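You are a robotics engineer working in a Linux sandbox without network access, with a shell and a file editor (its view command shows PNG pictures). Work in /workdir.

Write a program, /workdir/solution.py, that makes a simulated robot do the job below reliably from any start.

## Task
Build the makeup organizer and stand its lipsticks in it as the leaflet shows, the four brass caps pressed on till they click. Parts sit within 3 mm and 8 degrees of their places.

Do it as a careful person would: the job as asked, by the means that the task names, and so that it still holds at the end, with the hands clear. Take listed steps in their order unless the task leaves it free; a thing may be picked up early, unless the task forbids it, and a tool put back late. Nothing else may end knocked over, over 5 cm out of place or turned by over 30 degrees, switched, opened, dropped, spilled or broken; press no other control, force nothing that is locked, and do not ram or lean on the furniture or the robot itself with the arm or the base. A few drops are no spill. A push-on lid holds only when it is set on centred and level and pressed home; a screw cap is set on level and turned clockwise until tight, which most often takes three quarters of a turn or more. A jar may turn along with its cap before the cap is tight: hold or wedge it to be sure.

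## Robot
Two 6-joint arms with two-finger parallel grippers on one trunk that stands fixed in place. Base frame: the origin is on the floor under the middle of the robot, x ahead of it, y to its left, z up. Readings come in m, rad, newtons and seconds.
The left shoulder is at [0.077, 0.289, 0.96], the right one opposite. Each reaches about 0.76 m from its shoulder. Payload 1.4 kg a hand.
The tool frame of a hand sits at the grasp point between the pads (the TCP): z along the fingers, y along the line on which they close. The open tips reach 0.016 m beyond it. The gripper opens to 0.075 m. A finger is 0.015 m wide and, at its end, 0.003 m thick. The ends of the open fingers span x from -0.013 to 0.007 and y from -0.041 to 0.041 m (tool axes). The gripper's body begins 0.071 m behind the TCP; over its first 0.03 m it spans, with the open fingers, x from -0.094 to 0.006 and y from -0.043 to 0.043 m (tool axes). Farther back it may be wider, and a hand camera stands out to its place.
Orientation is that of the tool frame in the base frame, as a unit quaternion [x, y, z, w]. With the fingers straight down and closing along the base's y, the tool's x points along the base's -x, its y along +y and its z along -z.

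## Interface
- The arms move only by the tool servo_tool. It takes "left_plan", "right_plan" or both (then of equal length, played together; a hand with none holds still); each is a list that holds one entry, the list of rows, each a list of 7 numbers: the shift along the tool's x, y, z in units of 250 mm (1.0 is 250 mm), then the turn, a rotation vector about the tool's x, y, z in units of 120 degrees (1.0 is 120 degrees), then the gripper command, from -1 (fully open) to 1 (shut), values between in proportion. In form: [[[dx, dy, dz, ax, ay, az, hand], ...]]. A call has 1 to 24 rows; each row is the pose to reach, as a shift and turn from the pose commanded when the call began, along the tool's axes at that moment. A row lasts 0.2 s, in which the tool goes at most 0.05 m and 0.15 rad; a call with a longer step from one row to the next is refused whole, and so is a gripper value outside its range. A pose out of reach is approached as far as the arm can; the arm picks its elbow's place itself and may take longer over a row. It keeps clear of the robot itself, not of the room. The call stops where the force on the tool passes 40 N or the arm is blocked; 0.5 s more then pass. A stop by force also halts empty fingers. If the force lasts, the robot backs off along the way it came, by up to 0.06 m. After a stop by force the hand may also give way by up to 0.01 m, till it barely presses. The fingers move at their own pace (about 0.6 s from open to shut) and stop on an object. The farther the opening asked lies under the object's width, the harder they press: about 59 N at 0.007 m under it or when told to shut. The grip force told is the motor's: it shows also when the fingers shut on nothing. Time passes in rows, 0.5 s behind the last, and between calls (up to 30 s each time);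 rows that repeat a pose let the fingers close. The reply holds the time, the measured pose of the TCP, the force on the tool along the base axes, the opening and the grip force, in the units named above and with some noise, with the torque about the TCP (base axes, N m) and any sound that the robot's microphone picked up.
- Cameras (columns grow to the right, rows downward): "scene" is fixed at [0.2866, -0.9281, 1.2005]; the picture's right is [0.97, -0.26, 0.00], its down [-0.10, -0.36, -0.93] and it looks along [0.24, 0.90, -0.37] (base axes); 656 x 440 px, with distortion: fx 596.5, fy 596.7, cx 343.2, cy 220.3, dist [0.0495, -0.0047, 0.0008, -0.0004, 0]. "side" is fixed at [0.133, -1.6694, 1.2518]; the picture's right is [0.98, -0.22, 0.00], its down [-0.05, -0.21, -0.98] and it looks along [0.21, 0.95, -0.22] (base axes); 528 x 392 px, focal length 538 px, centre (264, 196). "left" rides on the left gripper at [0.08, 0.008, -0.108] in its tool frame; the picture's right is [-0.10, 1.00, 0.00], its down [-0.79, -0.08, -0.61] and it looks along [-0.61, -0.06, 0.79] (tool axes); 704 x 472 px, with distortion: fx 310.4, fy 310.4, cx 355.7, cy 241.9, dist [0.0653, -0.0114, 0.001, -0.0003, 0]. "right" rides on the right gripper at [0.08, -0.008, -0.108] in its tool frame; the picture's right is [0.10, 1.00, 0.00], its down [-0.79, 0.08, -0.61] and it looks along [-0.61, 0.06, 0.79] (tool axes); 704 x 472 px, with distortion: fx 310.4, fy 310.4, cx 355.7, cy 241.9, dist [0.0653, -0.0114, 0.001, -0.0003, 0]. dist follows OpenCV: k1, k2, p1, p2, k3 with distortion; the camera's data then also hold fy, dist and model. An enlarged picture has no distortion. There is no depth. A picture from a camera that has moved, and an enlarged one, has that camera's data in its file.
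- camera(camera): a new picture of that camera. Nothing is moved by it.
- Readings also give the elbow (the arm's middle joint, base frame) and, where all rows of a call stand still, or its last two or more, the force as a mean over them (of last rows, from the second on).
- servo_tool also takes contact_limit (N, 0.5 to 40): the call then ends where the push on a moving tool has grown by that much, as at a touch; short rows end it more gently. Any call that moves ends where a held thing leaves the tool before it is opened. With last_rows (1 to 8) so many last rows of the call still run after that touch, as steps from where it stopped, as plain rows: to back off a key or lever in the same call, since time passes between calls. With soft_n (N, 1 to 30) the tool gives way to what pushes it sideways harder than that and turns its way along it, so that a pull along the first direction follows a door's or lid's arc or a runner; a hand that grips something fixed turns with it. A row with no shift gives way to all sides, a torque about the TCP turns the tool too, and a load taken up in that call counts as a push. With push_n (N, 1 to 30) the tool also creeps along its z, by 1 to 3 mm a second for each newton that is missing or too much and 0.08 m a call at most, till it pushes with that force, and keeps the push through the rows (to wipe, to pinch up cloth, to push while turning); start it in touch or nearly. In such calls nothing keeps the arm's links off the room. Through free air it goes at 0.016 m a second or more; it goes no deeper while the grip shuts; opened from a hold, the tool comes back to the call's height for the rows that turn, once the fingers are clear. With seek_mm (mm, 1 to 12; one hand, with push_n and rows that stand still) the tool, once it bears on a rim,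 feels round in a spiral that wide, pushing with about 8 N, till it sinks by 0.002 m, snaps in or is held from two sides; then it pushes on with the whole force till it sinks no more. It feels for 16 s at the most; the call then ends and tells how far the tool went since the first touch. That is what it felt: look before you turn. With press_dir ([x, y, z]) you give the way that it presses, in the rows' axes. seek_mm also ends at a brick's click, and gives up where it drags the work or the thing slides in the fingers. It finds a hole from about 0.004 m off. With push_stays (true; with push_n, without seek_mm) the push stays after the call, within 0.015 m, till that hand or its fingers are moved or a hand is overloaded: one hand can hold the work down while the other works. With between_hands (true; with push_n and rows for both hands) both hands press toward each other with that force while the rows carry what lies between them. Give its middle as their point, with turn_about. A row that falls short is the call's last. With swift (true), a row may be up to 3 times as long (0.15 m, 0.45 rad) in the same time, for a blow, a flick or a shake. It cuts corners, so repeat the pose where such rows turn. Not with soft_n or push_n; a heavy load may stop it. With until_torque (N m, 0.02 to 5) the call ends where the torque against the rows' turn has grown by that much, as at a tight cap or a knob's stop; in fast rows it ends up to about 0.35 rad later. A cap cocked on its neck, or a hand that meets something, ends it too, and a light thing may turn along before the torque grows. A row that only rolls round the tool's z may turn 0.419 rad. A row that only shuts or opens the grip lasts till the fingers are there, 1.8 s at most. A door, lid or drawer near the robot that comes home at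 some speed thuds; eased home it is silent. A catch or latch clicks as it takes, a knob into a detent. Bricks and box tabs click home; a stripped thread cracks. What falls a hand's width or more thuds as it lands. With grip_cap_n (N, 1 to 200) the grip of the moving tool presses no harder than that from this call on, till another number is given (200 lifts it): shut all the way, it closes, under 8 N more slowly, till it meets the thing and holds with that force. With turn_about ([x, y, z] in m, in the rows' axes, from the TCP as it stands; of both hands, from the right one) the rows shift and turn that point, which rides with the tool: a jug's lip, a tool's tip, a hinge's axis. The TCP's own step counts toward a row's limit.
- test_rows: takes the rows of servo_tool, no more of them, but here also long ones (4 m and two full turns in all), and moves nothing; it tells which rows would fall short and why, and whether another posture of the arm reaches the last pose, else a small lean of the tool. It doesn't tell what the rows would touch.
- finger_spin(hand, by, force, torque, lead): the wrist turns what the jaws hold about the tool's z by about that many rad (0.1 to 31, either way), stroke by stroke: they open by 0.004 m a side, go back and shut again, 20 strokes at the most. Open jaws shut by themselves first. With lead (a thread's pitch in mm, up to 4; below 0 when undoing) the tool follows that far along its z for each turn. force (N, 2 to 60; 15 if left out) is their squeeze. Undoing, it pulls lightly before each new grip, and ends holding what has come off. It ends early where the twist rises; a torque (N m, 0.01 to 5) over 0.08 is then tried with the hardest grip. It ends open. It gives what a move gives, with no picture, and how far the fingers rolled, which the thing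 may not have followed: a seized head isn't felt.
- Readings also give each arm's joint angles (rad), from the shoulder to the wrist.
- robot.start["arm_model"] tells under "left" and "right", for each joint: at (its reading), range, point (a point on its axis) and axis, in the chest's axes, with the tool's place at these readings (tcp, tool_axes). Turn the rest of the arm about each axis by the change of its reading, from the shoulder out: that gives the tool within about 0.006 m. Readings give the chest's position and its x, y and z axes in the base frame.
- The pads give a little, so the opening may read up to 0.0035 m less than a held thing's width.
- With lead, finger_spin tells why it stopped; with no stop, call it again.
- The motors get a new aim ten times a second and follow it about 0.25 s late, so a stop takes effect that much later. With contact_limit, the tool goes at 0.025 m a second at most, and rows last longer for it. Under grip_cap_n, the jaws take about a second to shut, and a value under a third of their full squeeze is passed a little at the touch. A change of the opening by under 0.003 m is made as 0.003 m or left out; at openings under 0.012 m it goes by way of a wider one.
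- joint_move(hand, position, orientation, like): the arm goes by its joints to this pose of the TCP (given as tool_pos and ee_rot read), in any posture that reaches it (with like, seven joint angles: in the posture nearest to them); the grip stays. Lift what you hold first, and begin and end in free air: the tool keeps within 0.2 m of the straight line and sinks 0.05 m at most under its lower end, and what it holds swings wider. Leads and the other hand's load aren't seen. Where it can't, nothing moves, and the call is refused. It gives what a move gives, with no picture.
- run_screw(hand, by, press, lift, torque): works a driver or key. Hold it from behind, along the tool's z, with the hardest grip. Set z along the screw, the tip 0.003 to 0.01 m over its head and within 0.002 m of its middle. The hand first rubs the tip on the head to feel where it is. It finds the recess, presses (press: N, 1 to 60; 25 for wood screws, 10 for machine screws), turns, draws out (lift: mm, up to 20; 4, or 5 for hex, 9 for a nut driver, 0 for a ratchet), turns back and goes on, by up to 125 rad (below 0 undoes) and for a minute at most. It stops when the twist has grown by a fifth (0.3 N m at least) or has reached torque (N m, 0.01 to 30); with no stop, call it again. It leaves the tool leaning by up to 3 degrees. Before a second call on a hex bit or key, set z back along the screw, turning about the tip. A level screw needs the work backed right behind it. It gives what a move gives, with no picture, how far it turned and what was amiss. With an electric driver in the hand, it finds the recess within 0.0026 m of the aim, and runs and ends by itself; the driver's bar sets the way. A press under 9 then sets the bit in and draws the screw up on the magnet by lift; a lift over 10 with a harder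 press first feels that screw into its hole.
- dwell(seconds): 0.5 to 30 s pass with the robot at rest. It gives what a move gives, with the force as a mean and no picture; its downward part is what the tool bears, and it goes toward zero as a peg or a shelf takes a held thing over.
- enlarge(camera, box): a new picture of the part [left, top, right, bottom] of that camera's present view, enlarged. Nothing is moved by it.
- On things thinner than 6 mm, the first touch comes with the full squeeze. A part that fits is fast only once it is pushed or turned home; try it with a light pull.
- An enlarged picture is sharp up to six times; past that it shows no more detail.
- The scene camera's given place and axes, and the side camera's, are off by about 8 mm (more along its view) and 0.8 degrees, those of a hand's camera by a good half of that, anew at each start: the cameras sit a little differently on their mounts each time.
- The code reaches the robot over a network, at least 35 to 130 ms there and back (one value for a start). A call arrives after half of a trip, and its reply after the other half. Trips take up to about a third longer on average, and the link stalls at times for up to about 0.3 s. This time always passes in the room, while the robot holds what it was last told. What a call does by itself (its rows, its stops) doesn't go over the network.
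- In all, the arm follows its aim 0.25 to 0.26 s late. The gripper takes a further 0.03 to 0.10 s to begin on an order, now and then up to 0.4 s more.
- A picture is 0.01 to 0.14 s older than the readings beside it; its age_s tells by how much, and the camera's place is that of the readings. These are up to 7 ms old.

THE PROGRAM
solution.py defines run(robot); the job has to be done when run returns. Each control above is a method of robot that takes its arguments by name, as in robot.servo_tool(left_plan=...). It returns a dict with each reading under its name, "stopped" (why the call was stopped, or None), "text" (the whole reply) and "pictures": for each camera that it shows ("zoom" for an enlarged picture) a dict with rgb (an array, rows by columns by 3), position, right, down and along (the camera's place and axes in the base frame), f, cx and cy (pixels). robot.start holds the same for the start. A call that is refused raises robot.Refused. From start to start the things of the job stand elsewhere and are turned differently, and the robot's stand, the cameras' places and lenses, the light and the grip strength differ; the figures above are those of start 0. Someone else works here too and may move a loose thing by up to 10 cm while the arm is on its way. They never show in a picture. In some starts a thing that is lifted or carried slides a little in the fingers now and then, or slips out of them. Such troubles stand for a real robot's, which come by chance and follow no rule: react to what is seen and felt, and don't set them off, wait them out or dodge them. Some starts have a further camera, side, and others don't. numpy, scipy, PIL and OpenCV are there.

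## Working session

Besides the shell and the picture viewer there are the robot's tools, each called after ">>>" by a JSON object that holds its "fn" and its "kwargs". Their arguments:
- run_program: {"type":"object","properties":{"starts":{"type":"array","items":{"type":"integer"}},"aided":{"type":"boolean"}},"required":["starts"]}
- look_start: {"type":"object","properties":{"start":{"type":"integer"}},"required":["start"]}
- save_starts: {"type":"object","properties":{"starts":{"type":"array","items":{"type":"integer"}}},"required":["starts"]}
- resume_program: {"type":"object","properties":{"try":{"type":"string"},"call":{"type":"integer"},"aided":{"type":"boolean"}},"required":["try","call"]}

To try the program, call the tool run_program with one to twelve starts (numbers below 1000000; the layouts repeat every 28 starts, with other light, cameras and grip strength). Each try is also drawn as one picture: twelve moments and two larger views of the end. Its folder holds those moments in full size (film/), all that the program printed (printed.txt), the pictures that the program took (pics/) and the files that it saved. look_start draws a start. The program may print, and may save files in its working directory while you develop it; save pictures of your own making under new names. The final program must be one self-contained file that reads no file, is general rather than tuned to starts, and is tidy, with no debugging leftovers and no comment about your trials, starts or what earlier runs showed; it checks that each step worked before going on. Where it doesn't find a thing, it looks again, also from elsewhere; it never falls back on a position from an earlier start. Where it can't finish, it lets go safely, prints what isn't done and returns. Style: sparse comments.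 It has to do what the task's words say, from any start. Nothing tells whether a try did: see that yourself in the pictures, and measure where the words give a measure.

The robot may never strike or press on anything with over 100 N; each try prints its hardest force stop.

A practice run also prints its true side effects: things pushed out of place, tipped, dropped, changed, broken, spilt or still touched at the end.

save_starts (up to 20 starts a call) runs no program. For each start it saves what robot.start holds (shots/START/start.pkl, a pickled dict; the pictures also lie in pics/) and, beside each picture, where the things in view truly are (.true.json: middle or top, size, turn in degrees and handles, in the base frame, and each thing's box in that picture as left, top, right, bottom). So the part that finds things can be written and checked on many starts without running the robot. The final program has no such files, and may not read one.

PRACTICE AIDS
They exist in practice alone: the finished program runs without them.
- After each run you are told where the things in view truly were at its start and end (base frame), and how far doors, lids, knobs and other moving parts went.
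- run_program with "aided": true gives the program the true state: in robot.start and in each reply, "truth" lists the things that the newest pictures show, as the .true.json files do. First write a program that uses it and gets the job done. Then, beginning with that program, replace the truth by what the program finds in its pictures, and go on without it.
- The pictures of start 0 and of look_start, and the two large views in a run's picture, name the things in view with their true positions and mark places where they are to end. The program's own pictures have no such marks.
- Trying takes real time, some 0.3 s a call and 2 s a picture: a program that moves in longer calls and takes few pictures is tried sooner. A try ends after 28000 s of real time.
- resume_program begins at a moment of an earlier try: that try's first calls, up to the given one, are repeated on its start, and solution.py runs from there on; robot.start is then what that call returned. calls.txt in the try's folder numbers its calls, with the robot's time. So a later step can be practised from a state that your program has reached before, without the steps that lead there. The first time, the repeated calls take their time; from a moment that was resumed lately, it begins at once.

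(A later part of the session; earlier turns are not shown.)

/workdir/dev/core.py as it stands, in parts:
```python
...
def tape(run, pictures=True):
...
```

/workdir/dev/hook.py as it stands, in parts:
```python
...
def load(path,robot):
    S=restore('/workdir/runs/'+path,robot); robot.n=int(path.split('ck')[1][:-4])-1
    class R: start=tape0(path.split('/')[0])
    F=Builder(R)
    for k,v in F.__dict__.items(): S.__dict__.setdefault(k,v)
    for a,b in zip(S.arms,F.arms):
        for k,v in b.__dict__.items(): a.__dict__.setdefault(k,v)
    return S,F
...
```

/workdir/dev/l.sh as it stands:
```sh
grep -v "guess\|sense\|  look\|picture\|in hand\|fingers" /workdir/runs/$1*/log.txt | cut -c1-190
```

>>> {"fn": "run_program", "kwargs": {"starts": [1,2,3,4,6,8,9,10,13,14,15,17], "aided": true}}

```text
start 1: the program ran to its end; ended at 2729 s after 1361 calls; force stops 0; side effects: none; picture: runs/021_start1/film.png
truly, at the start (base frame, m): organizer base middle [0.552, 0.17, 0.78], turned 4.0 degrees; bamboo wall panel middle [0.491, -0.121, 0.773], turned -88.0 degrees; bamboo wall panel middle [0.492, -0.166, 0.773], turned -88.0 degrees; bamboo wall panel middle [0.494, -0.211, 0.773], turned -88.0 degrees; organizer deck middle [0.612, 0.42, 0.755], turned -89.0 degrees; small pink drawer middle [0.44, 0.547, 0.763], turned 116.0 degrees; small pink drawer middle [0.42, 0.353, 0.763], turned -112.0 degrees; long divider middle [0.595, -0.128, 0.762], turned 1.0 degrees; short divider middle [0.495, -0.251, 0.762], turned -88.0 degrees; short divider middle [0.497, -0.291, 0.762], turned -88.0 degrees; framed mirror panel middle [0.635, -0.128, 0.8], turned -89.0 degrees; green brush cup middle [0.401, -0.368, 0.777], turned -6.0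 degrees; red lipstick tube middle [0.333, 0.185, 0.778], turned 152.0 degrees; purple lipstick tube middle [0.761, -0.158, 0.778], turned 45.0 degrees; orange lipstick tube middle [0.47, -0.003, 0.778], turned 120.0 degrees; brass rod cap middle [0.547, 0.002, 0.747], turned 107.0 degrees
truly, at the end (base frame, m): organizer base middle [0.461, 0.107, 0.78], turned -66.0 degrees; bamboo wall panel middle [0.503, 0.016, 0.776], turned -66.0 degrees; bamboo wall panel middle [0.462, 0.108, 0.776], turned -66.0 degrees; bamboo wall panel middle [0.421, 0.199, 0.776], turned -66.0 degrees; organizer deck middle [0.462, 0.108, 0.819], turned -66.0 degrees; small pink drawer middle [0.477, 0.06, 0.777], turned -66.0 degrees; small pink drawer middle [0.43, 0.148, 0.777], turned -65.0 degrees; long divider middle [0.446, 0.135, 0.826], turned -66.0 degrees; short divider middle [0.515, -0.257, 0.756], turned 91.0 degrees; short divider middle [0.522, -0.288, 0.762], turned -96.0 degrees; framed mirror panel middle [0.504, 0.126, 0.867], turned -66.0 degrees; green brush cup middle [0.476, 0.05, 0.849], turned 124.0 degrees; red lipstick tube middle [0.404, 0.162, 0.85], turned 43.0 degrees; purple lipstick tube middle [0.415, 0.136, 0.85], turned 73.0 degrees; orange lipstick tube middle [0.428, 0.108, 0.85], turned 126.0 degrees; brass rod cap middle [0.557, 0.017, 0.819], turned 86.0 degrees
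TROUBLE the cap is not where it was
TROUBLE the long divider did not go in
TROUBLE the long divider did not go in
TROUBLE the long divider did not go in
TROUBLE the long divider did not go in
SKIP ['long divider']
TROUBLE the short divider did not go in
TROUBLE the short divider did not go in
TROUBLE the short divider did not go in
TROUBLE the short divider is not where it was
SKIP ['short divider', 'short divider']
not done: ['long divider', 'short divider', 'short divider']

start 2: the program ran to its end; ended at 488 s after 242 calls; force stops 0; side effects: none; picture: runs/021_start2/film.png
truly, at the start (base frame, m): organizer base middle [0.536, 0.067, 0.78], turned 177.0 degrees; bamboo wall panel middle [0.521, -0.049, 0.773], turned -91.0 degrees; bamboo wall panel middle [0.521, -0.094, 0.773], turned -91.0 degrees; bamboo wall panel middle [0.52, -0.139, 0.773], turned -91.0 degrees; organizer deck middle [0.642, 0.336, 0.755], turned -87.0 degrees; small pink drawer middle [0.531, 0.586, 0.763], turned 87.0 degrees; small pink drawer middle [0.43, 0.408, 0.763], turned -57.0 degrees; long divider middle [0.64, -0.156, 0.762], turned -27.0 degrees; short divider middle [0.52, -0.179, 0.762], turned -91.0 degrees; short divider middle [0.519, -0.219, 0.762], turned -91.0 degrees; framed mirror panel middle [0.676, -0.174, 0.8], turned -117.0 degrees; green brush cup middle [0.508, -0.351, 0.777], turned 83.0 degrees; red lipstick tube middle [0.526, 0.302, 0.778], turned 31.0 degrees; purple lipstick tube middle [0.373, -0.099, 0.778], turned -54.0 degrees; orange lipstick tube middle [0.43, -0.053, 0.778], turned 18.0 degrees; brass rod cap middle [0.529, 0.186, 0.747], turned -133.0 degrees
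truly, at the end (base frame, m): organizer base middle [0.484, 0.059, 0.78], turned 179.0 degrees; bamboo wall panel middle [0.484, 0.059, 0.776], turned -1.0 degrees; bamboo wall panel middle [0.584, 0.059, 0.779], turned 179.0 degrees; bamboo wall panel middle [0.384, 0.06, 0.776], turned -1.0 degrees; organizer deck middle [0.642, 0.336, 0.755], turned -87.0 degrees; small pink drawer middle [0.531, 0.586, 0.763], turned 87.0 degrees; small pink drawer middle [0.43, 0.408, 0.763], turned -57.0 degrees; long divider middle [0.64, -0.156, 0.762], turned -27.0 degrees; short divider middle [0.52, -0.18, 0.762], turned -90.0 degrees; short divider middle [0.52, -0.22, 0.762], turned -90.0 degrees; framed mirror panel middle [0.676, -0.174, 0.8], turned -117.0 degrees; green brush cup middle [0.508, -0.351, 0.777], turned 83.0 degrees; red lipstick tube middle [0.526, 0.302, 0.778], turned 31.0 degrees; purple lipstick tube middle [0.403, -0.349, 0.778], turned -101.0 degrees; orange lipstick tube middle [0.43, -0.053, 0.778], turned 18.0 degrees; brass rod cap middle [0.529, 0.186, 0.747], turned -133.0 degrees
TROUBLE no way to move the wall
TROUBLE no way to move the wall
TROUBLE no way to move the wall
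TROUBLE no way to move the wall
SKIP ['wall']
not done: ['wall', 'deck', 'cap', 'cap', 'cap', 'cap', 'drawer', 'drawer', 'long divider', 'short divider', 'short divider', 'cup', 'mirror', 'red lipstick', 'purple lipstick', 'orange lipstick']

start 3: the program ran to its end; ended at 2128 s after 1035 calls; force stops 0; side effects: none; picture: runs/021_start3/film.png
truly, at the start (base frame, m): organizer base middle [0.613, 0.073, 0.78], turned 91.0 degrees; bamboo wall panel middle [0.537, -0.136, 0.773], turned -93.0 degrees; bamboo wall panel middle [0.535, -0.181, 0.773], turned -93.0 degrees; bamboo wall panel middle [0.532, -0.226, 0.773], turned -93.0 degrees; organizer deck middle [0.655, 0.446, 0.755], turned -111.0 degrees; small pink drawer middle [0.414, 0.497, 0.763], turned 114.0 degrees; small pink drawer middle [0.426, 0.343, 0.763], turned -72.0 degrees; long divider middle [0.647, -0.203, 0.762], turned -6.0 degrees; short divider middle [0.53, -0.266, 0.762], turned -93.0 degrees; short divider middle [0.527, -0.306, 0.762], turned -93.0 degrees; framed mirror panel middle [0.686, -0.207, 0.8], turned -96.0 degrees; green brush cup middle [0.553, -0.417, 0.777], turned -126.0 degrees; red lipstick tube middle [0.416, 0.011, 0.778], turned -129.0 degrees; purple lipstick tube middle [0.5, -0.077, 0.778], turned 142.0 degrees; orange lipstick tube middle [0.376, 0.068, 0.778], turned 128.0 degrees; brass rod cap middle [0.429, 0.202, 0.747], turned 149.0 degrees
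truly, at the end (base frame, m): organizer base middle [0.493, 0.05, 0.78], turned 163.0 degrees; bamboo wall panel middle [0.494, 0.051, 0.776], turned -16.0 degrees; bamboo wall panel middle [0.59, 0.022, 0.776], turned -17.0 degrees; bamboo wall panel middle [0.397, 0.079, 0.776], turned -17.0 degrees; organizer deck middle [0.493, 0.051, 0.819], turned 164.0 degrees; small pink drawer middle [0.447, 0.072, 0.777], turned 163.0 degrees; small pink drawer middle [0.543, 0.041, 0.777], turned 164.0 degrees; long divider middle [0.537, 0.053, 0.829], turned -106.0 degrees; short divider middle [0.524, 0.057, 0.829], turned -17.0 degrees; short divider middle [0.551, 0.049, 0.829], turned -17.0 degrees; framed mirror panel middle [0.48, 0.007, 0.867], turned 164.0 degrees; green brush cup middle [0.441, 0.079, 0.849], turned -83.0 degrees; red lipstick tube middle [0.346, -0.299, 0.75], turned -140.0 degrees; purple lipstick tube middle [0.591, 0.352, 0.778], turned -179.0 degrees; orange lipstick tube middle [0.482, -0.231, 0.75], turned -11.0 degrees; brass rod cap middle [0.362, 0.037, 0.819], turned 133.0 degrees
TROUBLE the orange lipstick did not go in
TROUBLE out of the right arm's reach
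TROUBLE out of the right arm's reach
TROUBLE the wall is not where it was
TROUBLE a part is not to be found
TROUBLE a part is not to be found
TROUBLE a part is not to be found
TROUBLE a part is not to be found
SKIP ['red lipstick', 'purple lipstick', 'orange lipstick']
not done: ['red lipstick', 'purple lipstick', 'orange lipstick']

start 4: the program ran to its end; ended at 1073 s after 577 calls; force stops 0; side effects: mo cup is still touched; picture: runs/021_start4/film.png
truly, at the start (base frame, m): organizer base middle [0.575, -0.045, 0.78], turned -179.0 degrees; bamboo wall panel middle [0.48, -0.28, 0.773], turned -98.0 degrees; bamboo wall panel middle [0.474, -0.324, 0.773], turned -98.0 degrees; bamboo wall panel middle [0.468, -0.369, 0.773], turned -98.0 degrees; organizer deck middle [0.647, 0.326, 0.755], turned -87.0 degrees; small pink drawer middle [0.473, 0.416, 0.763], turned 69.0 degrees; small pink drawer middle [0.477, 0.216, 0.763], turned -107.0 degrees; long divider middle [0.655, -0.296, 0.762], turned 5.0 degrees; short divider middle [0.463, -0.409, 0.762], turned -98.0 degrees; short divider middle [0.458, -0.448, 0.762], turned -98.0 degrees; framed mirror panel middle [0.695, -0.292, 0.8], turned -85.0 degrees; green brush cup middle [0.761, -0.457, 0.777], turned 18.0 degrees; red lipstick tube middle [0.496, -0.185, 0.778], turned -178.0 degrees; purple lipstick tube middle [0.38, -0.415, 0.778], turned -145.0 degrees; orange lipstick tube middle [0.575, 0.087, 0.778], turned 148.0 degrees; brass rod cap middle [0.559, -0.231, 0.747], turned 141.0 degrees
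truly, at the end (base frame, m): organizer base middle [0.449, -0.022, 0.78], turned -95.0 degrees; bamboo wall panel middle [0.449, -0.022, 0.776], turned -94.0 degrees; bamboo wall panel middle [0.457, 0.078, 0.776], turned -95.0 degrees; bamboo wall panel middle [0.441, -0.121, 0.776], turned -95.0 degrees; organizer deck middle [0.448, -0.021, 0.819], turned -95.0 degrees; small pink drawer middle [0.478, 0.414, 0.763], turned 70.0 degrees; small pink drawer middle [0.391, 0.033, 0.777], turned -94.0 degrees; long divider middle [0.609, -0.313, 0.762], turned -12.0 degrees; short divider middle [0.463, -0.409, 0.762], turned -98.0 degrees; short divider middle [0.458, -0.448, 0.762], turned -98.0 degrees; framed mirror panel middle [0.641, -0.322, 0.8], turned -102.0 degrees; green brush cup middle [0.761, -0.457, 0.778], turned 18.0 degrees; red lipstick tube middle [0.496, -0.185, 0.778], turned -178.0 degrees; purple lipstick tube middle [0.38, -0.415, 0.778], turned -145.0 degrees; orange lipstick tube middle [0.397, 0.567, 0.778], turned 134.0 degrees; brass rod cap middle [0.489, -0.147, 0.819], turned 153.0 degrees
TROUBLE no free route for the left arm
TROUBLE no free route for the left arm
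TROUBLE no free route for the left arm
TROUBLE no free route for the left arm
SKIP ['drawer']
TROUBLE the long divider is not where it was
TROUBLE the long divider is not where it was
TROUBLE the long divider is not where it was
TROUBLE the long divider is not where it was
SKIP ['long divider']
TROUBLE the short divider is not where it was
TROUBLE the right arm was stopped: stopped in row 15 (right hand): the arm was blocked (forearm on something outside); the commanded pose is now the measured one
TROUBLE the right arm was stopped: stopped in row 16 (right hand): the arm was blocked; the commanded pose is now the measured one
TROUBLE the right arm was stopped: stopped in row 16 (right hand): the arm was blocked; the commanded pose is now the measured one
SKIP ['short divider', 'short divider']
TROUBLE the right arm was stopped: stopped in row 3 (right hand): the arm was blocked; the commanded pose is now the measured one
TROUBLE out of the right arm's reach
TROUBLE out of the right arm's reach
TROUBLE out of the right arm's reach
TROUBLE out of the right arm's reach
TROUBLE out of the right arm's reach
TROUBLE out of the right arm's reach
TROUBLE out of the right arm's reach
SKIP ['cup', 'mirror']
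not done: ['drawer', 'long divider', 'short divider', 'short divider', 'cup', 'mirror', 'red lipstick', 'purple lipstick', 'orange lipstick']

start 6: the program ran to its end; ended at 608 s after 304 calls; force stops 1, the hardest at 40 N; side effects: mo deck is still touched; picture: runs/021_start6/film.png
truly, at the start (base frame, m): organizer base middle [0.639, -0.079, 0.78], turned -94.0 degrees; bamboo wall panel middle [0.482, -0.265, 0.773], turned -72.0 degrees; bamboo wall panel middle [0.496, -0.308, 0.773], turned -72.0 degrees; bamboo wall panel middle [0.509, -0.35, 0.773], turned -72.0 degrees; organizer deck middle [0.644, 0.308, 0.755], turned 74.0 degrees; small pink drawer middle [0.45, 0.25, 0.763], turned 26.0 degrees; small pink drawer middle [0.471, -0.018, 0.763], turned -116.0 degrees; long divider middle [0.726, -0.404, 0.762], turned -17.0 degrees; short divider middle [0.522, -0.388, 0.762], turned -72.0 degrees; short divider middle [0.534, -0.426, 0.762], turned -72.0 degrees; framed mirror panel middle [0.764, -0.416, 0.8], turned -107.0 degrees; green brush cup middle [0.718, -0.542, 0.777], turned -164.0 degrees; red lipstick tube middle [0.509, -0.188, 0.778], turned 49.0 degrees; purple lipstick tube middle [0.426, -0.155, 0.778], turned -170.0 degrees; orange lipstick tube middle [0.754, -0.164, 0.778], turned 51.0 degrees; brass rod cap middle [0.499, -0.523, 0.747], turned -30.0 degrees
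truly, at the end (base frame, m): organizer base middle [0.537, -0.048, 0.78], turned -96.0 degrees; bamboo wall panel middle [0.547, 0.052, 0.776], turned -96.0 degrees; bamboo wall panel middle [0.537, -0.048, 0.776], turned -96.0 degrees; bamboo wall panel middle [0.526, -0.148, 0.776], turned -96.0 degrees; organizer deck middle [0.639, 0.31, 0.755], turned 74.0 degrees; small pink drawer middle [0.45, 0.25, 0.763], turned 26.0 degrees; small pink drawer middle [0.507, 0.477, 0.763], turned -2.0 degrees; long divider middle [0.726, -0.404, 0.762], turned -17.0 degrees; short divider middle [0.521, -0.387, 0.762], turned -72.0 degrees; short divider middle [0.534, -0.425, 0.762], turned -72.0 degrees; framed mirror panel middle [0.764, -0.416, 0.8], turned -107.0 degrees; green brush cup middle [0.718, -0.542, 0.777], turned -164.0 degrees; red lipstick tube middle [0.633, -0.324, 0.778], turned 92.0 degrees; purple lipstick tube middle [0.426, -0.155, 0.778], turned -170.0 degrees; orange lipstick tube middle [0.754, -0.164, 0.778], turned 51.0 degrees; brass rod cap middle [0.499, -0.523, 0.747], turned -30.0 degrees
TROUBLE the cap is not where it was
TROUBLE the left arm was stopped: stopped in row 11 (left hand): the force on the tool passed its limit at 40 N (the readings are from after the stop); the commanded pose is now the measured one
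TROUBLE out of the left arm's reach
TROUBLE out of the left arm's reach
TROUBLE out of the left arm's reach
TROUBLE out of the left arm's reach
TROUBLE out of the left arm's reach
TROUBLE out of the left arm's reach
TROUBLE out of the left arm's reach
SKIP ['deck']
not done: ['deck', 'cap', 'cap', 'cap', 'cap', 'drawer', 'drawer', 'long divider', 'short divider', 'short divider', 'cup', 'mirror', 'red lipstick', 'purple lipstick', 'orange lipstick']

start 8: the program ran to its end; ended at 1384 s after 744 calls; force stops 0; side effects: none; picture: runs/021_start8/film.png
truly, at the start (base frame, m): organizer base middle [0.562, -0.047, 0.78], turned 119.0 degrees; bamboo wall panel middle [0.462, -0.249, 0.773], turned -77.0 degrees; bamboo wall panel middle [0.473, -0.293, 0.773], turned -77.0 degrees; bamboo wall panel middle [0.483, -0.337, 0.773], turned -77.0 degrees; organizer deck middle [0.614, 0.263, 0.755], turned -91.0 degrees; small pink drawer middle [0.397, 0.361, 0.763], turned 15.0 degrees; small pink drawer middle [0.406, 0.207, 0.763], turned -112.0 degrees; long divider middle [0.592, -0.295, 0.762], turned 0.0 degrees; short divider middle [0.492, -0.376, 0.762], turned -77.0 degrees; short divider middle [0.501, -0.415, 0.762], turned -77.0 degrees; framed mirror panel middle [0.632, -0.295, 0.8], turned -90.0 degrees; green brush cup middle [0.41, -0.5, 0.777], turned -97.0 degrees; red lipstick tube middle [0.395, -0.108, 0.778], turned -91.0 degrees; purple lipstick tube middle [0.377, -0.026, 0.778], turned -8.0 degrees; orange lipstick tube middle [0.38, 0.062, 0.778], turned -150.0 degrees; brass rod cap middle [0.369, -0.278, 0.747], turned 61.0 degrees
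truly, at the end (base frame, m): organizer base middle [0.473, -0.11, 0.78], turned 166.0 degrees; bamboo wall panel middle [0.376, -0.086, 0.776], turned -14.0 degrees; bamboo wall panel middle [0.571, -0.134, 0.776], turned -14.0 degrees; bamboo wall panel middle [0.473, -0.11, 0.776], turned -14.0 degrees; organizer deck middle [0.473, -0.11, 0.819], turned 166.0 degrees; small pink drawer middle [0.522, -0.116, 0.777], turned 166.0 degrees; small pink drawer middle [0.426, -0.093, 0.777], turned 166.0 degrees; long divider middle [0.518, -0.107, 0.829], turned 76.0 degrees; short divider middle [0.532, -0.111, 0.829], turned -14.0 degrees; short divider middle [0.504, -0.104, 0.829], turned -14.0 degrees; framed mirror panel middle [0.463, -0.155, 0.867], turned 166.0 degrees; green brush cup middle [0.419, -0.085, 0.849], turned -111.0 degrees; red lipstick tube middle [0.55, -0.1, 0.85], turned 138.0 degrees; purple lipstick tube middle [0.521, -0.094, 0.85], turned -3.0 degrees; orange lipstick tube middle [0.493, -0.086, 0.85], turned 154.0 degrees; brass rod cap middle [0.343, -0.129, 0.819], turned 47.0 degrees
TROUBLE no way to move the cap
TROUBLE no way to move the cap
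TROUBLE no way to move the cap
TROUBLE no way to move the cap
SKIP ['cap']
TROUBLE the drawer is not where it was
not done: ['cap']

start 9: the program ran to its end; ended at 1492 s after 751 calls; force stops 0; side effects: none; picture: runs/021_start9/film.png
truly, at the start (base frame, m): organizer base middle [0.579, 0.026, 0.78], turned 99.0 degrees; bamboo wall panel middle [0.533, -0.205, 0.773], turned -99.0 degrees; bamboo wall panel middle [0.526, -0.25, 0.773], turned -99.0 degrees; bamboo wall panel middle [0.519, -0.294, 0.773], turned -99.0 degrees; organizer deck middle [0.631, 0.357, 0.755], turned 98.0 degrees; small pink drawer middle [0.435, 0.412, 0.763], turned -82.0 degrees; small pink drawer middle [0.416, 0.253, 0.763], turned -93.0 degrees; long divider middle [0.636, -0.212, 0.762], turned 9.0 degrees; short divider middle [0.512, -0.334, 0.762], turned -99.0 degrees; short divider middle [0.506, -0.373, 0.762], turned -99.0 degrees; framed mirror panel middle [0.676, -0.206, 0.8], turned -81.0 degrees; green brush cup middle [0.79, -0.252, 0.777], turned 45.0 degrees; red lipstick tube middle [0.402, -0.115, 0.778], turned -175.0 degrees; purple lipstick tube middle [0.398, 0.112, 0.778], turned -122.0 degrees; orange lipstick tube middle [0.396, 0.061, 0.778], turned -154.0 degrees; brass rod cap middle [0.413, -0.202, 0.747], turned 50.0 degrees
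truly, at the end (base frame, m): organizer base middle [0.49, -0.067, 0.78], turned 147.0 degrees; bamboo wall panel middle [0.574, -0.121, 0.776], turned -33.0 degrees; bamboo wall panel middle [0.49, -0.067, 0.776], turned -33.0 degrees; bamboo wall panel middle [0.406, -0.012, 0.776], turned -33.0 degrees; organizer deck middle [0.489, -0.067, 0.819], turned 147.0 degrees; small pink drawer middle [0.451, -0.035, 0.777], turned 147.0 degrees; small pink drawer middle [0.536, -0.087, 0.777], turned 149.0 degrees; long divider middle [0.531, -0.078, 0.829], turned -123.0 degrees; short divider middle [0.544, -0.086, 0.829], turned -20.0 degrees; short divider middle [0.52, -0.07, 0.829], turned -33.0 degrees; framed mirror panel middle [0.465, -0.105, 0.867], turned 147.0 degrees; green brush cup middle [0.447, -0.026, 0.849], turned 15.0 degrees; red lipstick tube middle [0.563, -0.081, 0.85], turned 107.0 degrees; purple lipstick tube middle [0.537, -0.066, 0.85], turned -145.0 degrees; orange lipstick tube middle [0.515, -0.05, 0.85], turned -78.0 degrees; brass rod cap middle [0.36, -0.043, 0.819], turned 52.0 degrees
TROUBLE the cap is not where it was
TROUBLE no way to move the cap
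TROUBLE no way to move the cap
TROUBLE no way to move the cap
TROUBLE no way to move the cap
SKIP ['cap', 'cap', 'cap']
TROUBLE the mirror is not where it was
not done: ['cap', 'cap', 'cap']

start 10: the program ran to its end; ended at 2386 s after 1227 calls; force stops 0; side effects: none; picture: runs/021_start10/film.png
truly, at the start (base frame, m): organizer base middle [0.609, -0.045, 0.78], turned -102.0 degrees; bamboo wall panel middle [0.484, -0.245, 0.773], turned -101.0 degrees; bamboo wall panel middle [0.476, -0.289, 0.773], turned -101.0 degrees; bamboo wall panel middle [0.467, -0.333, 0.773], turned -101.0 degrees; organizer deck middle [0.62, 0.255, 0.755], turned -90.0 degrees; small pink drawer middle [0.455, 0.452, 0.763], turned -115.0 degrees; small pink drawer middle [0.456, 0.225, 0.763], turned 101.0 degrees; long divider middle [0.632, -0.327, 0.762], turned 18.0 degrees; short divider middle [0.459, -0.373, 0.762], turned -101.0 degrees; short divider middle [0.451, -0.412, 0.762], turned -101.0 degrees; framed mirror panel middle [0.67, -0.315, 0.8], turned -72.0 degrees; green brush cup middle [0.573, -0.597, 0.777], turned 5.0 degrees; red lipstick tube middle [0.474, -0.113, 0.778], turned -59.0 degrees; purple lipstick tube middle [0.376, -0.281, 0.778], turned 35.0 degrees; orange lipstick tube middle [0.368, -0.023, 0.778], turned -81.0 degrees; brass rod cap middle [0.37, -0.172, 0.747], turned 13.0 degrees
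truly, at the end (base frame, m): organizer base middle [0.485, -0.042, 0.78], turned -98.0 degrees; bamboo wall panel middle [0.471, -0.142, 0.776], turned -98.0 degrees; bamboo wall panel middle [0.485, -0.043, 0.776], turned -98.0 degrees; bamboo wall panel middle [0.499, 0.057, 0.776], turned -98.0 degrees; organizer deck middle [0.485, -0.042, 0.819], turned -98.0 degrees; small pink drawer middle [0.487, 0.008, 0.777], turned -98.0 degrees; small pink drawer middle [0.473, -0.092, 0.777], turned -98.0 degrees; long divider middle [0.477, 0.001, 0.829], turned 172.0 degrees; short divider middle [0.479, 0.016, 0.829], turned -85.0 degrees; short divider middle [0.475, -0.013, 0.829], turned -98.0 degrees; framed mirror panel middle [0.676, -0.285, 0.751], turned -109.0 degrees; green brush cup middle [0.465, -0.097, 0.849], turned 117.0 degrees; red lipstick tube middle [0.465, 0.029, 0.85], turned -78.0 degrees; purple lipstick tube middle [0.463, 0.002, 0.85], turned -20.0 degrees; orange lipstick tube middle [0.459, -0.026, 0.85], turned -135.0 degrees; brass rod cap middle [0.552, 0.072, 0.819], turned 20.0 degrees
TROUBLE the cap is not where it was
TROUBLE the drawer has moved
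TROUBLE the long divider did not go in
TROUBLE the mirror did not go in
TROUBLE the mirror did not go in
TROUBLE the mirror did not go in
TROUBLE out of the right arm's reach
SKIP ['mirror']
not done: ['mirror']

start 13: the program ran to its end; ended at 1299 s after 619 calls; force stops 1, the hardest at 40 N; side effects: mo cap is still touched; picture: runs/021_start13/film.png
truly, at the start (base frame, m): organizer base middle [0.562, 0.01, 0.78], turned 80.0 degrees; bamboo wall panel middle [0.424, -0.268, 0.773], turned -79.0 degrees; bamboo wall panel middle [0.433, -0.312, 0.773], turned -79.0 degrees; bamboo wall panel middle [0.442, -0.356, 0.773], turned -79.0 degrees; organizer deck middle [0.57, 0.357, 0.755], turned -100.0 degrees; small pink drawer middle [0.302, 0.359, 0.763], turned -175.0 degrees; small pink drawer middle [0.288, 0.086, 0.763], turned -100.0 degrees; long divider middle [0.619, -0.288, 0.762], turned -3.0 degrees; short divider middle [0.45, -0.396, 0.762], turned -79.0 degrees; short divider middle [0.458, -0.435, 0.762], turned -79.0 degrees; framed mirror panel middle [0.659, -0.29, 0.8], turned -93.0 degrees; green brush cup middle [0.323, -0.381, 0.777], turned 69.0 degrees; red lipstick tube middle [0.531, -0.213, 0.778], turned 144.0 degrees; purple lipstick tube middle [0.442, 0.124, 0.778], turned 154.0 degrees; orange lipstick tube middle [0.34, -0.046, 0.778], turned -179.0 degrees; brass rod cap middle [0.246, -0.017, 0.747], turned -1.0 degrees
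truly, at the end (base frame, m): organizer base middle [0.412, -0.05, 0.78], turned 155.0 degrees; bamboo wall panel middle [0.502, -0.092, 0.776], turned -25.0 degrees; bamboo wall panel middle [0.412, -0.049, 0.776], turned -25.0 degrees; bamboo wall panel middle [0.321, -0.008, 0.776], turned -25.0 degrees; organizer deck middle [0.412, -0.05, 0.819], turned 155.0 degrees; small pink drawer middle [0.302, 0.359, 0.763], turned -175.0 degrees; small pink drawer middle [0.4, 0.517, 0.763], turned -89.0 degrees; long divider middle [0.619, -0.288, 0.762], turned -3.0 degrees; short divider middle [0.444, -0.409, 0.762], turned -68.0 degrees; short divider middle [0.458, -0.446, 0.762], turned -68.0 degrees; framed mirror panel middle [0.659, -0.29, 0.8], turned -93.0 degrees; green brush cup middle [0.323, -0.381, 0.777], turned 69.0 degrees; red lipstick tube middle [0.531, -0.213, 0.778], turned 144.0 degrees; purple lipstick tube middle [0.426, 0.293, 0.778], turned -68.0 degrees; orange lipstick tube middle [0.152, -0.16, 0.056], turned 65.0 degrees; brass rod cap middle [0.248, -0.021, 0.779], turned -1.0 degrees
TROUBLE the orange lipstick did not go in
TROUBLE the orange lipstick did not go in
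TROUBLE the orange lipstick did not go in
TROUBLE the cap is not where it was
TROUBLE the cap is not where it was
TROUBLE the cap is not where it was
TROUBLE the cap is not where it was
TROUBLE the right arm was stopped: stopped in row 3 (right hand): the force on the tool passed its limit at 40 N (the readings are from after the stop); the commanded pose is now the measured one
TROUBLE no free route for the left arm
TROUBLE out of the left arm's reach
TROUBLE out of the left arm's reach
TROUBLE out of the left arm's reach
TROUBLE out of the left arm's reach
TROUBLE out of the left arm's reach
SKIP ['cap', 'cap']
not done: ['cap', 'cap', 'drawer', 'drawer', 'long divider', 'short divider', 'short divider', 'cup', 'mirror', 'red lipstick', 'purple lipstick', 'orange lipstick']

start 14: the program ran to its end; ended at 826 s after 375 calls; force stops 0; side effects: mo wall is still touched; picture: runs/021_start14/film.png
truly, at the start (base frame, m): organizer base middle [0.502, -0.073, 0.78], turned -7.0 degrees; bamboo wall panel middle [0.446, -0.25, 0.773], turned -97.0 degrees; bamboo wall panel middle [0.441, -0.295, 0.773], turned -97.0 degrees; bamboo wall panel middle [0.436, -0.339, 0.773], turned -97.0 degrees; organizer deck middle [0.668, 0.411, 0.755], turned -38.0 degrees; small pink drawer middle [0.425, 0.413, 0.763], turned 13.0 degrees; small pink drawer middle [0.416, 0.23, 0.763], turned -73.0 degrees; long divider middle [0.565, -0.231, 0.762], turned -11.0 degrees; short divider middle [0.431, -0.379, 0.762], turned -97.0 degrees; short divider middle [0.426, -0.419, 0.762], turned -97.0 degrees; framed mirror panel middle [0.604, -0.239, 0.8], turned -101.0 degrees; green brush cup middle [0.688, -0.343, 0.777], turned -115.0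 degrees; red lipstick tube middle [0.62, 0.105, 0.778], turned -145.0 degrees; purple lipstick tube middle [0.315, 0.156, 0.778], turned -11.0 degrees; orange lipstick tube middle [0.391, 0.059, 0.778], turned -93.0 degrees; brass rod cap middle [0.535, -0.36, 0.747], turned -176.0 degrees
truly, at the end (base frame, m): organizer base middle [0.408, -0.011, 0.78], turned -86.0 degrees; bamboo wall panel middle [0.416, -0.11, 0.776], turned -86.0 degrees; bamboo wall panel middle [0.409, -0.011, 0.776], turned -86.0 degrees; bamboo wall panel middle [0.405, 0.091, 0.794], turned -86.0 degrees; organizer deck middle [0.668, 0.411, 0.755], turned -38.0 degrees; small pink drawer middle [0.425, 0.413, 0.763], turned 13.0 degrees; small pink drawer middle [0.416, 0.23, 0.763], turned -73.0 degrees; long divider middle [0.565, -0.231, 0.762], turned -11.0 degrees; short divider middle [0.431, -0.379, 0.762], turned -97.0 degrees; short divider middle [0.426, -0.419, 0.762], turned -97.0 degrees; framed mirror panel middle [0.604, -0.239, 0.8], turned -101.0 degrees; green brush cup middle [0.688, -0.343, 0.777], turned -115.0 degrees; red lipstick tube middle [0.62, 0.105, 0.778], turned -145.0 degrees; purple lipstick tube middle [0.315, 0.156, 0.778], turned -11.0 degrees; orange lipstick tube middle [0.566, 0.209, 0.778], turned 157.0 degrees; brass rod cap middle [0.535, -0.36, 0.747], turned -176.0 degrees
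TROUBLE the orange lipstick did not go in
TROUBLE the orange lipstick did not go in
TROUBLE the cap is not where it was
TROUBLE out of the right arm's reach
TROUBLE out of the right arm's reach
TROUBLE out of the right arm's reach
TROUBLE out of the right arm's reach
TROUBLE out of the right arm's reach
TROUBLE out of the right arm's reach
TROUBLE out of the right arm's reach
TROUBLE out of the right arm's reach
SKIP ['wall']
not done: ['wall', 'deck', 'cap', 'cap', 'cap', 'cap', 'drawer', 'drawer', 'long divider', 'short divider', 'short divider', 'cup', 'mirror', 'red lipstick', 'purple lipstick', 'orange lipstick']

start 15: the program ran to its end; ended at 127 s after 61 calls; force stops 0; side effects: mo wall is still touched; picture: runs/021_start15/film.png
truly, at the start (base frame, m): organizer base middle [0.605, -0.048, 0.78], turned -84.0 degrees; bamboo wall panel middle [0.478, -0.27, 0.773], turned -101.0 degrees; bamboo wall panel middle [0.469, -0.314, 0.773], turned -101.0 degrees; bamboo wall panel middle [0.461, -0.358, 0.773], turned -101.0 degrees; organizer deck middle [0.624, 0.295, 0.755], turned -95.0 degrees; small pink drawer middle [0.417, 0.398, 0.763], turned -130.0 degrees; small pink drawer middle [0.423, 0.158, 0.763], turned -85.0 degrees; long divider middle [0.615, -0.329, 0.762], turned 11.0 degrees; short divider middle [0.453, -0.398, 0.762], turned -101.0 degrees; short divider middle [0.445, -0.437, 0.762], turned -101.0 degrees; framed mirror panel middle [0.654, -0.322, 0.8], turned -79.0 degrees; green brush cup middle [0.751, -0.362, 0.777], turned -44.0 degrees; red lipstick tube middle [0.445, 0.021, 0.778], turned -44.0 degrees; purple lipstick tube middle [0.586, -0.444, 0.778], turned -41.0 degrees; orange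 lipstick tube middle [0.466, -0.047, 0.778], turned -102.0 degrees; brass rod cap middle [0.713, -0.205, 0.747], turned -20.0 degrees
truly, at the end (base frame, m): organizer base middle [0.605, -0.048, 0.78], turned -84.0 degrees; bamboo wall panel middle [0.618, -0.145, 0.794], turned -84.0 degrees; bamboo wall panel middle [0.469, -0.314, 0.773], turned -101.0 degrees; bamboo wall panel middle [0.461, -0.358, 0.773], turned -101.0 degrees; organizer deck middle [0.624, 0.295, 0.755], turned -95.0 degrees; small pink drawer middle [0.417, 0.398, 0.763], turned -130.0 degrees; small pink drawer middle [0.423, 0.158, 0.763], turned -85.0 degrees; long divider middle [0.615, -0.329, 0.762], turned 11.0 degrees; short divider middle [0.453, -0.398, 0.762], turned -101.0 degrees; short divider middle [0.445, -0.437, 0.762], turned -101.0 degrees; framed mirror panel middle [0.654, -0.322, 0.8], turned -79.0 degrees; green brush cup middle [0.751, -0.362, 0.777], turned -44.0 degrees; red lipstick tube middle [0.445, 0.021, 0.778], turned -44.0 degrees; purple lipstick tube middle [0.586, -0.444, 0.778], turned -41.0 degrees; orange lipstick tube middle [0.466, -0.047, 0.778], turned -102.0 degrees; brass rod cap middle [0.713, -0.205, 0.747], turned -20.0 degrees
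TROUBLE out of the right arm's reach
TROUBLE out of the right arm's reach
TROUBLE out of the right arm's reach
TROUBLE out of the right arm's reach
TROUBLE out of the right arm's reach
TROUBLE out of the right arm's reach
TROUBLE out of the right arm's reach
TROUBLE out of the right arm's reach
SKIP ['wall', 'wall', 'wall']
not done: ['wall', 'wall', 'wall', 'deck', 'cap', 'cap', 'cap', 'cap', 'drawer', 'drawer', 'long divider', 'short divider', 'short divider', 'cup', 'mirror', 'red lipstick', 'purple lipstick', 'orange lipstick']

start 17: the program ran to its end; ended at 2101 s after 1136 calls; force stops 3, the hardest at 47 N; side effects: none; picture: runs/021_start17/film.png
truly, at the start (base frame, m): organizer base middle [0.559, -0.065, 0.78], turned -86.0 degrees; bamboo wall panel middle [0.459, -0.274, 0.773], turned -82.0 degrees; bamboo wall panel middle [0.465, -0.318, 0.773], turned -82.0 degrees; bamboo wall panel middle [0.471, -0.363, 0.773], turned -82.0 degrees; organizer deck middle [0.667, 0.388, 0.755], turned -85.0 degrees; small pink drawer middle [0.457, 0.279, 0.763], turned -91.0 degrees; small pink drawer middle [0.397, 0.06, 0.763], turned 4.0 degrees; long divider middle [0.628, -0.303, 0.762], turned 12.0 degrees; short divider middle [0.476, -0.403, 0.762], turned -82.0 degrees; short divider middle [0.481, -0.442, 0.762], turned -82.0 degrees; framed mirror panel middle [0.667, -0.294, 0.8], turned -78.0 degrees; green brush cup middle [0.71, -0.435, 0.777], turned -24.0 degrees; red lipstick tube middle [0.486, 0.176, 0.778], turned 4.0 degrees; purple lipstick tube middle [0.372, -0.371, 0.778], turned 137.0 degrees; orange lipstick tube middle [0.431, -0.042, 0.778], turned 145.0 degrees; brass rod cap middle [0.657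, -0.16, 0.747], turned 156.0 degrees
truly, at the end (base frame, m): organizer base middle [0.441, -0.06, 0.78], turned -94.0 degrees; bamboo wall panel middle [0.449, 0.04, 0.776], turned -94.0 degrees; bamboo wall panel middle [0.441, -0.059, 0.776], turned -95.0 degrees; bamboo wall panel middle [0.433, -0.159, 0.776], turned -94.0 degrees; organizer deck middle [0.441, -0.059, 0.819], turned -94.0 degrees; small pink drawer middle [0.383, -0.005, 0.777], turned -94.0 degrees; small pink drawer middle [0.372, -0.104, 0.777], turned -94.0 degrees; long divider middle [0.674, -0.268, 0.762], turned -30.0 degrees; short divider middle [0.431, -0.003, 0.829], turned -95.0 degrees; short divider middle [0.429, -0.031, 0.829], turned -95.0 degrees; framed mirror panel middle [0.789, -0.269, 0.751], turned -121.0 degrees; green brush cup middle [0.424, -0.115, 0.849], turned 60.0 degrees; red lipstick tube middle [0.417, 0.016, 0.85], turned -16.0 degrees; purple lipstick tube middle [0.415, -0.017, 0.85], turned 103.0 degrees; orange lipstick tube middle [0.413, -0.046, 0.85], turned 159.0 degrees; brass rod cap middle [0.501, 0.058, 0.819], turned 164.0 degrees
TROUBLE the deck is not where it was
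TROUBLE the long divider has moved
TROUBLE the fingers missed the long divider
TROUBLE no free route for the right arm
TROUBLE the right arm was stopped: stopped in row 12 (right hand): the arm was blocked (forearm on something outside); the commanded pose is now the measured one
SKIP ['long divider']
TROUBLE the right arm was stopped: stopped in row 4 (right hand): the held thing left the tool; the commanded pose is now the measured one
TROUBLE a part is not to be found
TROUBLE a part is not to be found
TROUBLE a part is not to be found
SKIP ['mirror']
not done: ['long divider', 'mirror']
```

```bash
cd /workdir; sort -k2 -n /tmp/mem.txt | tail -1; awk '{print $4}' /tmp/mem.txt | tr '\n' ' '; for s in 1 2 3 4 6 8 9 10 13 14 15 17; do echo $s $(grep CHECKPOINT runs/021_start$s/log.txt | tail -1); done; sh dev/l.sh 021_start15 | tail -30; grep -h EVENT runs/021*/log.txt | cut -c1-170
```

```text
17:55:32 2597 1386 5.78
1.11 0.40 3.67 7.05 9.19 10.17 7.75 5.78 4.11 3.68 4.26 3.95 3.37 3.58 3.83 3.56 3.80 2.95 2.59 2.80 1.76 1.41 1.21 1.33 1.31 2.09 1.81 1.86 1.62 0.99 0.98 0.91 0.98 1.06 0.60 0.56 0.41 0.25 0.39 0.35 0.52 1.03 1.11 0.77 0.66 0.55 0.54 0.54 0.23 0.20 0.44 0.54 0.32 0.32 0.26 0.26 0.22 0.23 0.28 0.15 0.19 0.10 0.04 0.17 1 CHECKPOINT 1360 cpu 392 rss 252
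2 CHECKPOINT 240 cpu 105 rss 256
3 CHECKPOINT 842 cpu 306 rss 279
4 CHECKPOINT 564 cpu 252 rss 271
6 CHECKPOINT 278 cpu 162 rss 291
8 CHECKPOINT 742 cpu 251 rss 253
9 CHECKPOINT 750 cpu 324 rss 328
10 CHECKPOINT 1226 cpu 397 rss 326
13 CHECKPOINT 602 cpu 251 rss 305
14 CHECKPOINT 337 cpu 174 rss 263
15 CHECKPOINT 23 cpu 27 rss 244
17 CHECKPOINT 1135 cpu 392 rss 276
   refit wall
   watch [-2.26 10.33 21.36 15.35  0.27 -0.41] sd [0.11 0.39 0.32 0.15 0.11 0.11]
   scene [-2.26 10.33 21.36 15.35  0.27 -0.41] sd [0.11 0.39 0.32 0.15 0.11 0.11]
TROUBLE out of the right arm's reach
TROUBLE out of the right arm's reach
TROUBLE out of the right arm's reach
TROUBLE out of the right arm's reach
TROUBLE out of the right arm's reach
TROUBLE out of the right arm's reach
TROUBLE out of the right arm's reach
TROUBLE out of the right arm's reach
SKIP ['wall', 'wall', 'wall']
END wall False 
END wall False 
END wall False 
END deck False 
END cap False 
END cap False 
END cap False 
END cap False 
END drawer False 
END drawer False 
END long divider False 
END short divider False 
END short divider False 
END cup False 
END mirror False 
END red lipstick False 
END purple lipstick False 
END orange lipstick False 
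EVENT 267 554.2 None | thud
EVENT 601 1257.0 stopped in row 3 (right hand): the force on the tool passed its limit at 40 N (the readings are from after the stop); the commanded pose is now the measu
EVENT 550 1071.6 stopped in row 12 (right hand): the arm was blocked (forearm on something outside); the commanded pose is now the measured one | None
EVENT 552 1073.7 stopped (right hand): the force on the tool passed its limit at 40 N (the readings are from after the stop); the commanded pose is now the measured one |
EVENT 748 1409.5 stopped in row 4 (right hand): the held thing left the tool; the commanded pose is now the measured one | None
EVENT 974 1782.1 stopped in row 12 (left hand): the force on the tool passed its limit at 47 N (the readings are from after the stop); the commanded pose is now the measu
EVENT 976 1784.5 stopped in row 5 (left hand): the force on the tool passed its limit at 40 N (the readings are from after the stop); the commanded pose is now the measur
EVENT 537 988.8 stopped in row 15 (right hand): the arm was blocked (forearm on something outside); the commanded pose is now the measured one | None
EVENT 544 1007.1 stopped in row 16 (right hand): the arm was blocked; the commanded pose is now the measured one | None
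EVENT 550 1021.3 stopped in row 16 (right hand): the arm was blocked; the commanded pose is now the measured one | None
EVENT 563 1046.3 stopped in row 3 (right hand): the arm was blocked; the commanded pose is now the measured one | None
EVENT 296 598.3 stopped in row 11 (left hand): the force on the tool passed its limit at 40 N (the readings are from after the stop); the commanded pose is now the measur
```

```bash
cd /workdir; cat dev/truth.py dev/core.py | head -60; python - <<'E'
import pickle
f=open('runs/021_start15/tape.pkl','rb')
n=0
while True:
    try: t=pickle.load(f)
    except EOFError: break
    n+=1
    if n in (1,50): print(t[0],t[2].keys()); print(t[2].get('truth'))
E
```

```text
import json,glob,pickle,numpy as np
def things(s):
    d={}
    for f in glob.glob(f'/workdir/shots/{s}/pics/*.true.json'):
        for t in json.load(open(f))['things']:
            d[(t['name'],tuple(t.get('centre',t.get('top',[]))))]=t
    return [d[k] for k in sorted(d)]
if __name__=='__main__':
    for s in range(40):
        T=things(s)
        def g(n): return ' '.join('(%.2f %.2f %d)'%(t['centre'][0],t['centre'][1],t['yaw']) for t in T if n in t['name'])
        def h(n): return ' '.join('(%.2f %.2f)'%(t['centre'][0],t['centre'][1]) for t in T if n in t['name'])
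        w=[t for t in T if 'wall' in t['name']]
        print(s,'B',g('base'),'D',g('deck'),'W',np.mean([t['centre'][:2] for t in w],0).round(2),w[0]['yaw'],'M',g('mirror'),'dr',g('drawer'),'cup',h('cup'),'L',h('lip'),'c',h('cap'),set(t['name'] for t in T)-set(t['name'] for t in things(0)) or '',set(t['foot_top_z'][0] for t in T if 'base' in t['name']))
# loads the current sources into one namespace for offline work
import glob, pickle, cv2, numpy as np
def load_src(upto='z'):
    ns = {}
    for f in sorted(glob.glob('/workdir/dev/src/*.py')):
        if f.split('/')[-1][0] <= upto: exec(compile(open(f).read(), f, 'exec'), ns)
    return ns
def tape(run, pictures=True):
    out = []
    with open(f'/workdir/runs/{run}/tape.pkl', 'rb') as f:
        while True:
            try: n, kw, r = pickle.load(f)
            except EOFError: break
            if pictures and isinstance(r, dict):
                for p in r['pictures'].values(): p['rgb'] = cv2.imdecode(p['rgb'], 1)
            out.append((n, kw, r))
    return out
np.set_printoptions(precision=2, suppress=True, linewidth=220)
class Replay:
    class Refused(Exception): pass
    def __init__(s, run):
        s.tape = tape(run); s.start = s.tape[0][2]; s.k = 0
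    def __getattr__(s, name):
        def call(**kw):
            s.k += 1; n, _, r = s.tape[s.k]; assert n == name, (n, name); return r
        return call
def overlay(ns, view, bodies, S, scale=1, colour=(0,255,0)):
    im = cv2.resize(view.image.astype(np.uint8)[..., ::-1].copy(), None, fx=scale, fy=scale, interpolation=cv2.INTER_CUBIC)
    bodies = list(bodies)
    if not bodies: return im
    f = ns['Fit'](view, bodies, S.blockers); f.sample()
    if f.count:
        f.linearise(); o, w = view.match(f.u, f.normal, f.rim, f.colours, 1.2)
        for u, k in zip(f.u, w): cv2.circle(im, tuple(np.rint(((u + .5) * scale - .5) * 8).astype(int)), 6, colour if k > .4 else (0,0,255), -1, cv2.LINE_AA, 3)
    return im
def sheet(name, ims, cols, w=640):
    h = int(w * 472 / 704); ims = [cv2.resize(i, (w, h), interpolation=cv2.INTER_AREA) for i in ims]
    while len(ims) % cols: ims.append(ims[0] * 0)
    cv2.imwrite(name, np.vstack([np.hstack(ims[i:i + cols]) for i in range(0, len(ims), cols)]))
start dict_keys(['stopped', 'text', 'time_s', 'left_tool_pos', 'left_ee_rot', 'left_force', 'left_moment', 'left_finger_gap', 'left_grasp_force', 'left_joint angles', 'left_elbow', 'right_tool_pos', 'right_ee_rot', 'right_force', 'right_moment', 'right_finger_gap', 'right_grasp_force', 'right_joint angles', 'right_elbow', 'chest position', 'chest axes', 'truth', 'pictures', 'arm_model'])
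[{'name': 'organizer base', 'centre': [0.605, -0.048, 0.78], 'size': [0.27, 0.13, 0.08], 'yaw': -84.0, 'tilt': 0, 'foot_top_z': [0.74, 0.82]}, {'name': 'bamboo wall panel', 'centre': [0.478, -0.27, 0.773], 'size': [0.008, 0.11, 0.056], 'yaw': -101.0, 'tilt': 0, 'foot_top_z': [0.745, 0.801]}, {'name': 'bamboo wall panel', 'centre': [0.469, -0.314, 0.773], 'size': [0.008, 0.11, 0.056], 'yaw': -101.0, 'tilt': 0, 'foot_top_z': [0.745, 0.801]}, {'name': 'bamboo wall panel', 'centre': [0.461, -0.358, 0.773], 'size': [0.008, 0.11, 0.056], 'yaw': -101.0, 'tilt': 0, 'foot_top_z': [0.745, 0.801]}, {'name': 'organizer deck', 'centre': [0.624, 0.295, 0.755], 'size': [0.27, 0.13, 0.03], 'yaw': -95.0, 'tilt': 0, 'foot_top_z': [0.74, 0.77]}, {'name': 'small pink drawer', 'centre': [0.417, 0.398, 0.763], 'size': [0.09, 0.124, 0.047], 'yaw': -130.0, 'tilt': 0, 'foot_top_z': [0.74, 0.787]}, {'name': 'small pink drawer', 'centre': [0.423, 0.158, 0.763], 'size': [0.09, 0.124, 0.047], 'yaw': -85.0, 'tilt': 0, 'foot_top_z': [0.74, 0.787]}, {'name': 'long divider', 'centre': [0.615, -0.329, 0.762], 'size': [0.003, 0.083, 0.034], 'yaw': 11.0, 'tilt': 0, 'foot_top_z': [0.745, 0.779]}, {'name': 'short divider', 'centre': [0.453, -0.398, 0.762], 'size': [0.003, 0.054, 0.034], 'yaw': -101.0, 'tilt': 0, 'foot_top_z': [0.745, 0.779]}, {'name': 'short divider', 'centre': [0.445, -0.437, 0.762], 'size': [0.003, 0.054, 0.034], 'yaw': -101.0, 'tilt': 0, 'foot_top_z': [0.745, 0.779]}, {'name': 'framed mirror panel', 'centre': [0.654, -0.322, 0.8], 'size': [0.14, 0.005, 0.11], 'yaw': -79.0, 'tilt': 0, 'foot_top_z': [0.745, 0.855]}, {'name': 'green brush cup', 'centre': [0.751, -0.362, 0.777], 'size': [0.05, 0.05, 0.075], 'yaw': -44.0, 'tilt': 0, 'foot_top_z': [0.74, 0.815]}, {'name': 'red lipstick tube', 'centre':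 [0.445, 0.021, 0.778], 'size': [0.021, 0.021, 0.076], 'yaw': -44.0, 'tilt': 0, 'foot_top_z': [0.74, 0.816]}, {'name': 'purple lipstick tube', 'centre': [0.586, -0.444, 0.778], 'size': [0.021, 0.021, 0.076], 'yaw': -41.0, 'tilt': 0, 'foot_top_z': [0.74, 0.816]}, {'name': 'orange lipstick tube', 'centre': [0.466, -0.047, 0.778], 'size': [0.021, 0.021, 0.076], 'yaw': -102.0, 'tilt': 0, 'foot_top_z': [0.74, 0.816]}, {'name': 'brass rod cap', 'centre': [0.713, -0.205, 0.747], 'size': [0.014, 0.014, 0.014], 'yaw': -20.0, 'tilt': 0, 'foot_top_z': [0.74, 0.754]}]
servo_tool dict_keys(['stopped', 'text', 'time_s', 'left_tool_pos', 'left_ee_rot', 'left_force', 'left_mean force', 'left_moment', 'left_finger_gap', 'left_grasp_force', 'left_joint angles', 'left_elbow', 'right_tool_pos', 'right_ee_rot', 'right_force', 'right_mean force', 'right_moment', 'right_finger_gap', 'right_grasp_force', 'right_joint angles', 'right_elbow', "right joints allow a turn about the tool's z of", 'chest position', 'chest axes', 'truth', 'pictures'])
[{'name': 'organizer base', 'centre': [0.605, -0.048, 0.78], 'size': [0.27, 0.13, 0.08], 'yaw': -84.0, 'tilt': 0, 'foot_top_z': [0.74, 0.82]}, {'name': 'bamboo wall panel', 'centre': [0.632, -0.144, 0.803], 'size': [0.008, 0.11, 0.056], 'yaw': -84.0, 'tilt': 4, 'foot_top_z': [0.771, 0.835]}, {'name': 'bamboo wall panel', 'centre': [0.469, -0.314, 0.773], 'size': [0.008, 0.11, 0.056], 'yaw': -101.0, 'tilt': 0, 'foot_top_z': [0.745, 0.801]}, {'name': 'bamboo wall panel', 'centre': [0.461, -0.358, 0.773], 'size': [0.008, 0.11, 0.056], 'yaw': -101.0, 'tilt': 0, 'foot_top_z': [0.745, 0.801]}, {'name': 'organizer deck', 'centre': [0.624, 0.295, 0.755], 'size': [0.27, 0.13, 0.03], 'yaw': -95.0, 'tilt': 0, 'foot_top_z': [0.74, 0.77]}, {'name': 'small pink drawer',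 'centre': [0.417, 0.398, 0.763], 'size': [0.09, 0.124, 0.047], 'yaw': -130.0, 'tilt': 0, 'foot_top_z': [0.74, 0.787]}, {'name': 'small pink drawer', 'centre': [0.423, 0.158, 0.763], 'size': [0.09, 0.124, 0.047], 'yaw': -85.0, 'tilt': 0, 'foot_top_z': [0.74, 0.787]}, {'name': 'long divider', 'centre': [0.615, -0.329, 0.762], 'size': [0.003, 0.083, 0.034], 'yaw': 11.0, 'tilt': 0, 'foot_top_z': [0.745, 0.779]}, {'name': 'short divider', 'centre': [0.453, -0.398, 0.762], 'size': [0.003, 0.054, 0.034], 'yaw': -101.0, 'tilt': 0, 'foot_top_z': [0.745, 0.779]}, {'name': 'short divider', 'centre': [0.445, -0.437, 0.762], 'size': [0.003, 0.054, 0.034], 'yaw': -101.0, 'tilt': 0, 'foot_top_z': [0.745, 0.779]}, {'name': 'framed mirror panel', 'centre': [0.654, -0.322, 0.8], 'size': [0.14, 0.005, 0.11], 'yaw': -79.0, 'tilt': 0, 'foot_top_z': [0.745, 0.855]}, {'name': 'green brush cup', 'centre': [0.751, -0.362, 0.777], 'size': [0.05, 0.05, 0.075], 'yaw': -44.0, 'tilt': 0, 'foot_top_z': [0.74, 0.815]}, {'name': 'red lipstick tube', 'centre': [0.445, 0.021, 0.778], 'size': [0.021, 0.021, 0.076], 'yaw': -44.0, 'tilt': 0, 'foot_top_z': [0.74, 0.816]}, {'name': 'purple lipstick tube', 'centre': [0.586, -0.444, 0.778], 'size': [0.021, 0.021, 0.076], 'yaw': -41.0, 'tilt': 0, 'foot_top_z': [0.74, 0.816]}, {'name': 'orange lipstick tube', 'centre': [0.466, -0.047, 0.778], 'size': [0.021, 0.021, 0.076], 'yaw': -102.0, 'tilt': 0, 'foot_top_z': [0.74, 0.816]}, {'name': 'brass rod cap', 'centre': [0.713, -0.205, 0.747], 'size': [0.014, 0.014, 0.014], 'yaw': -20.0, 'tilt': 0, 'foot_top_z': [0.74, 0.754]}]
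```

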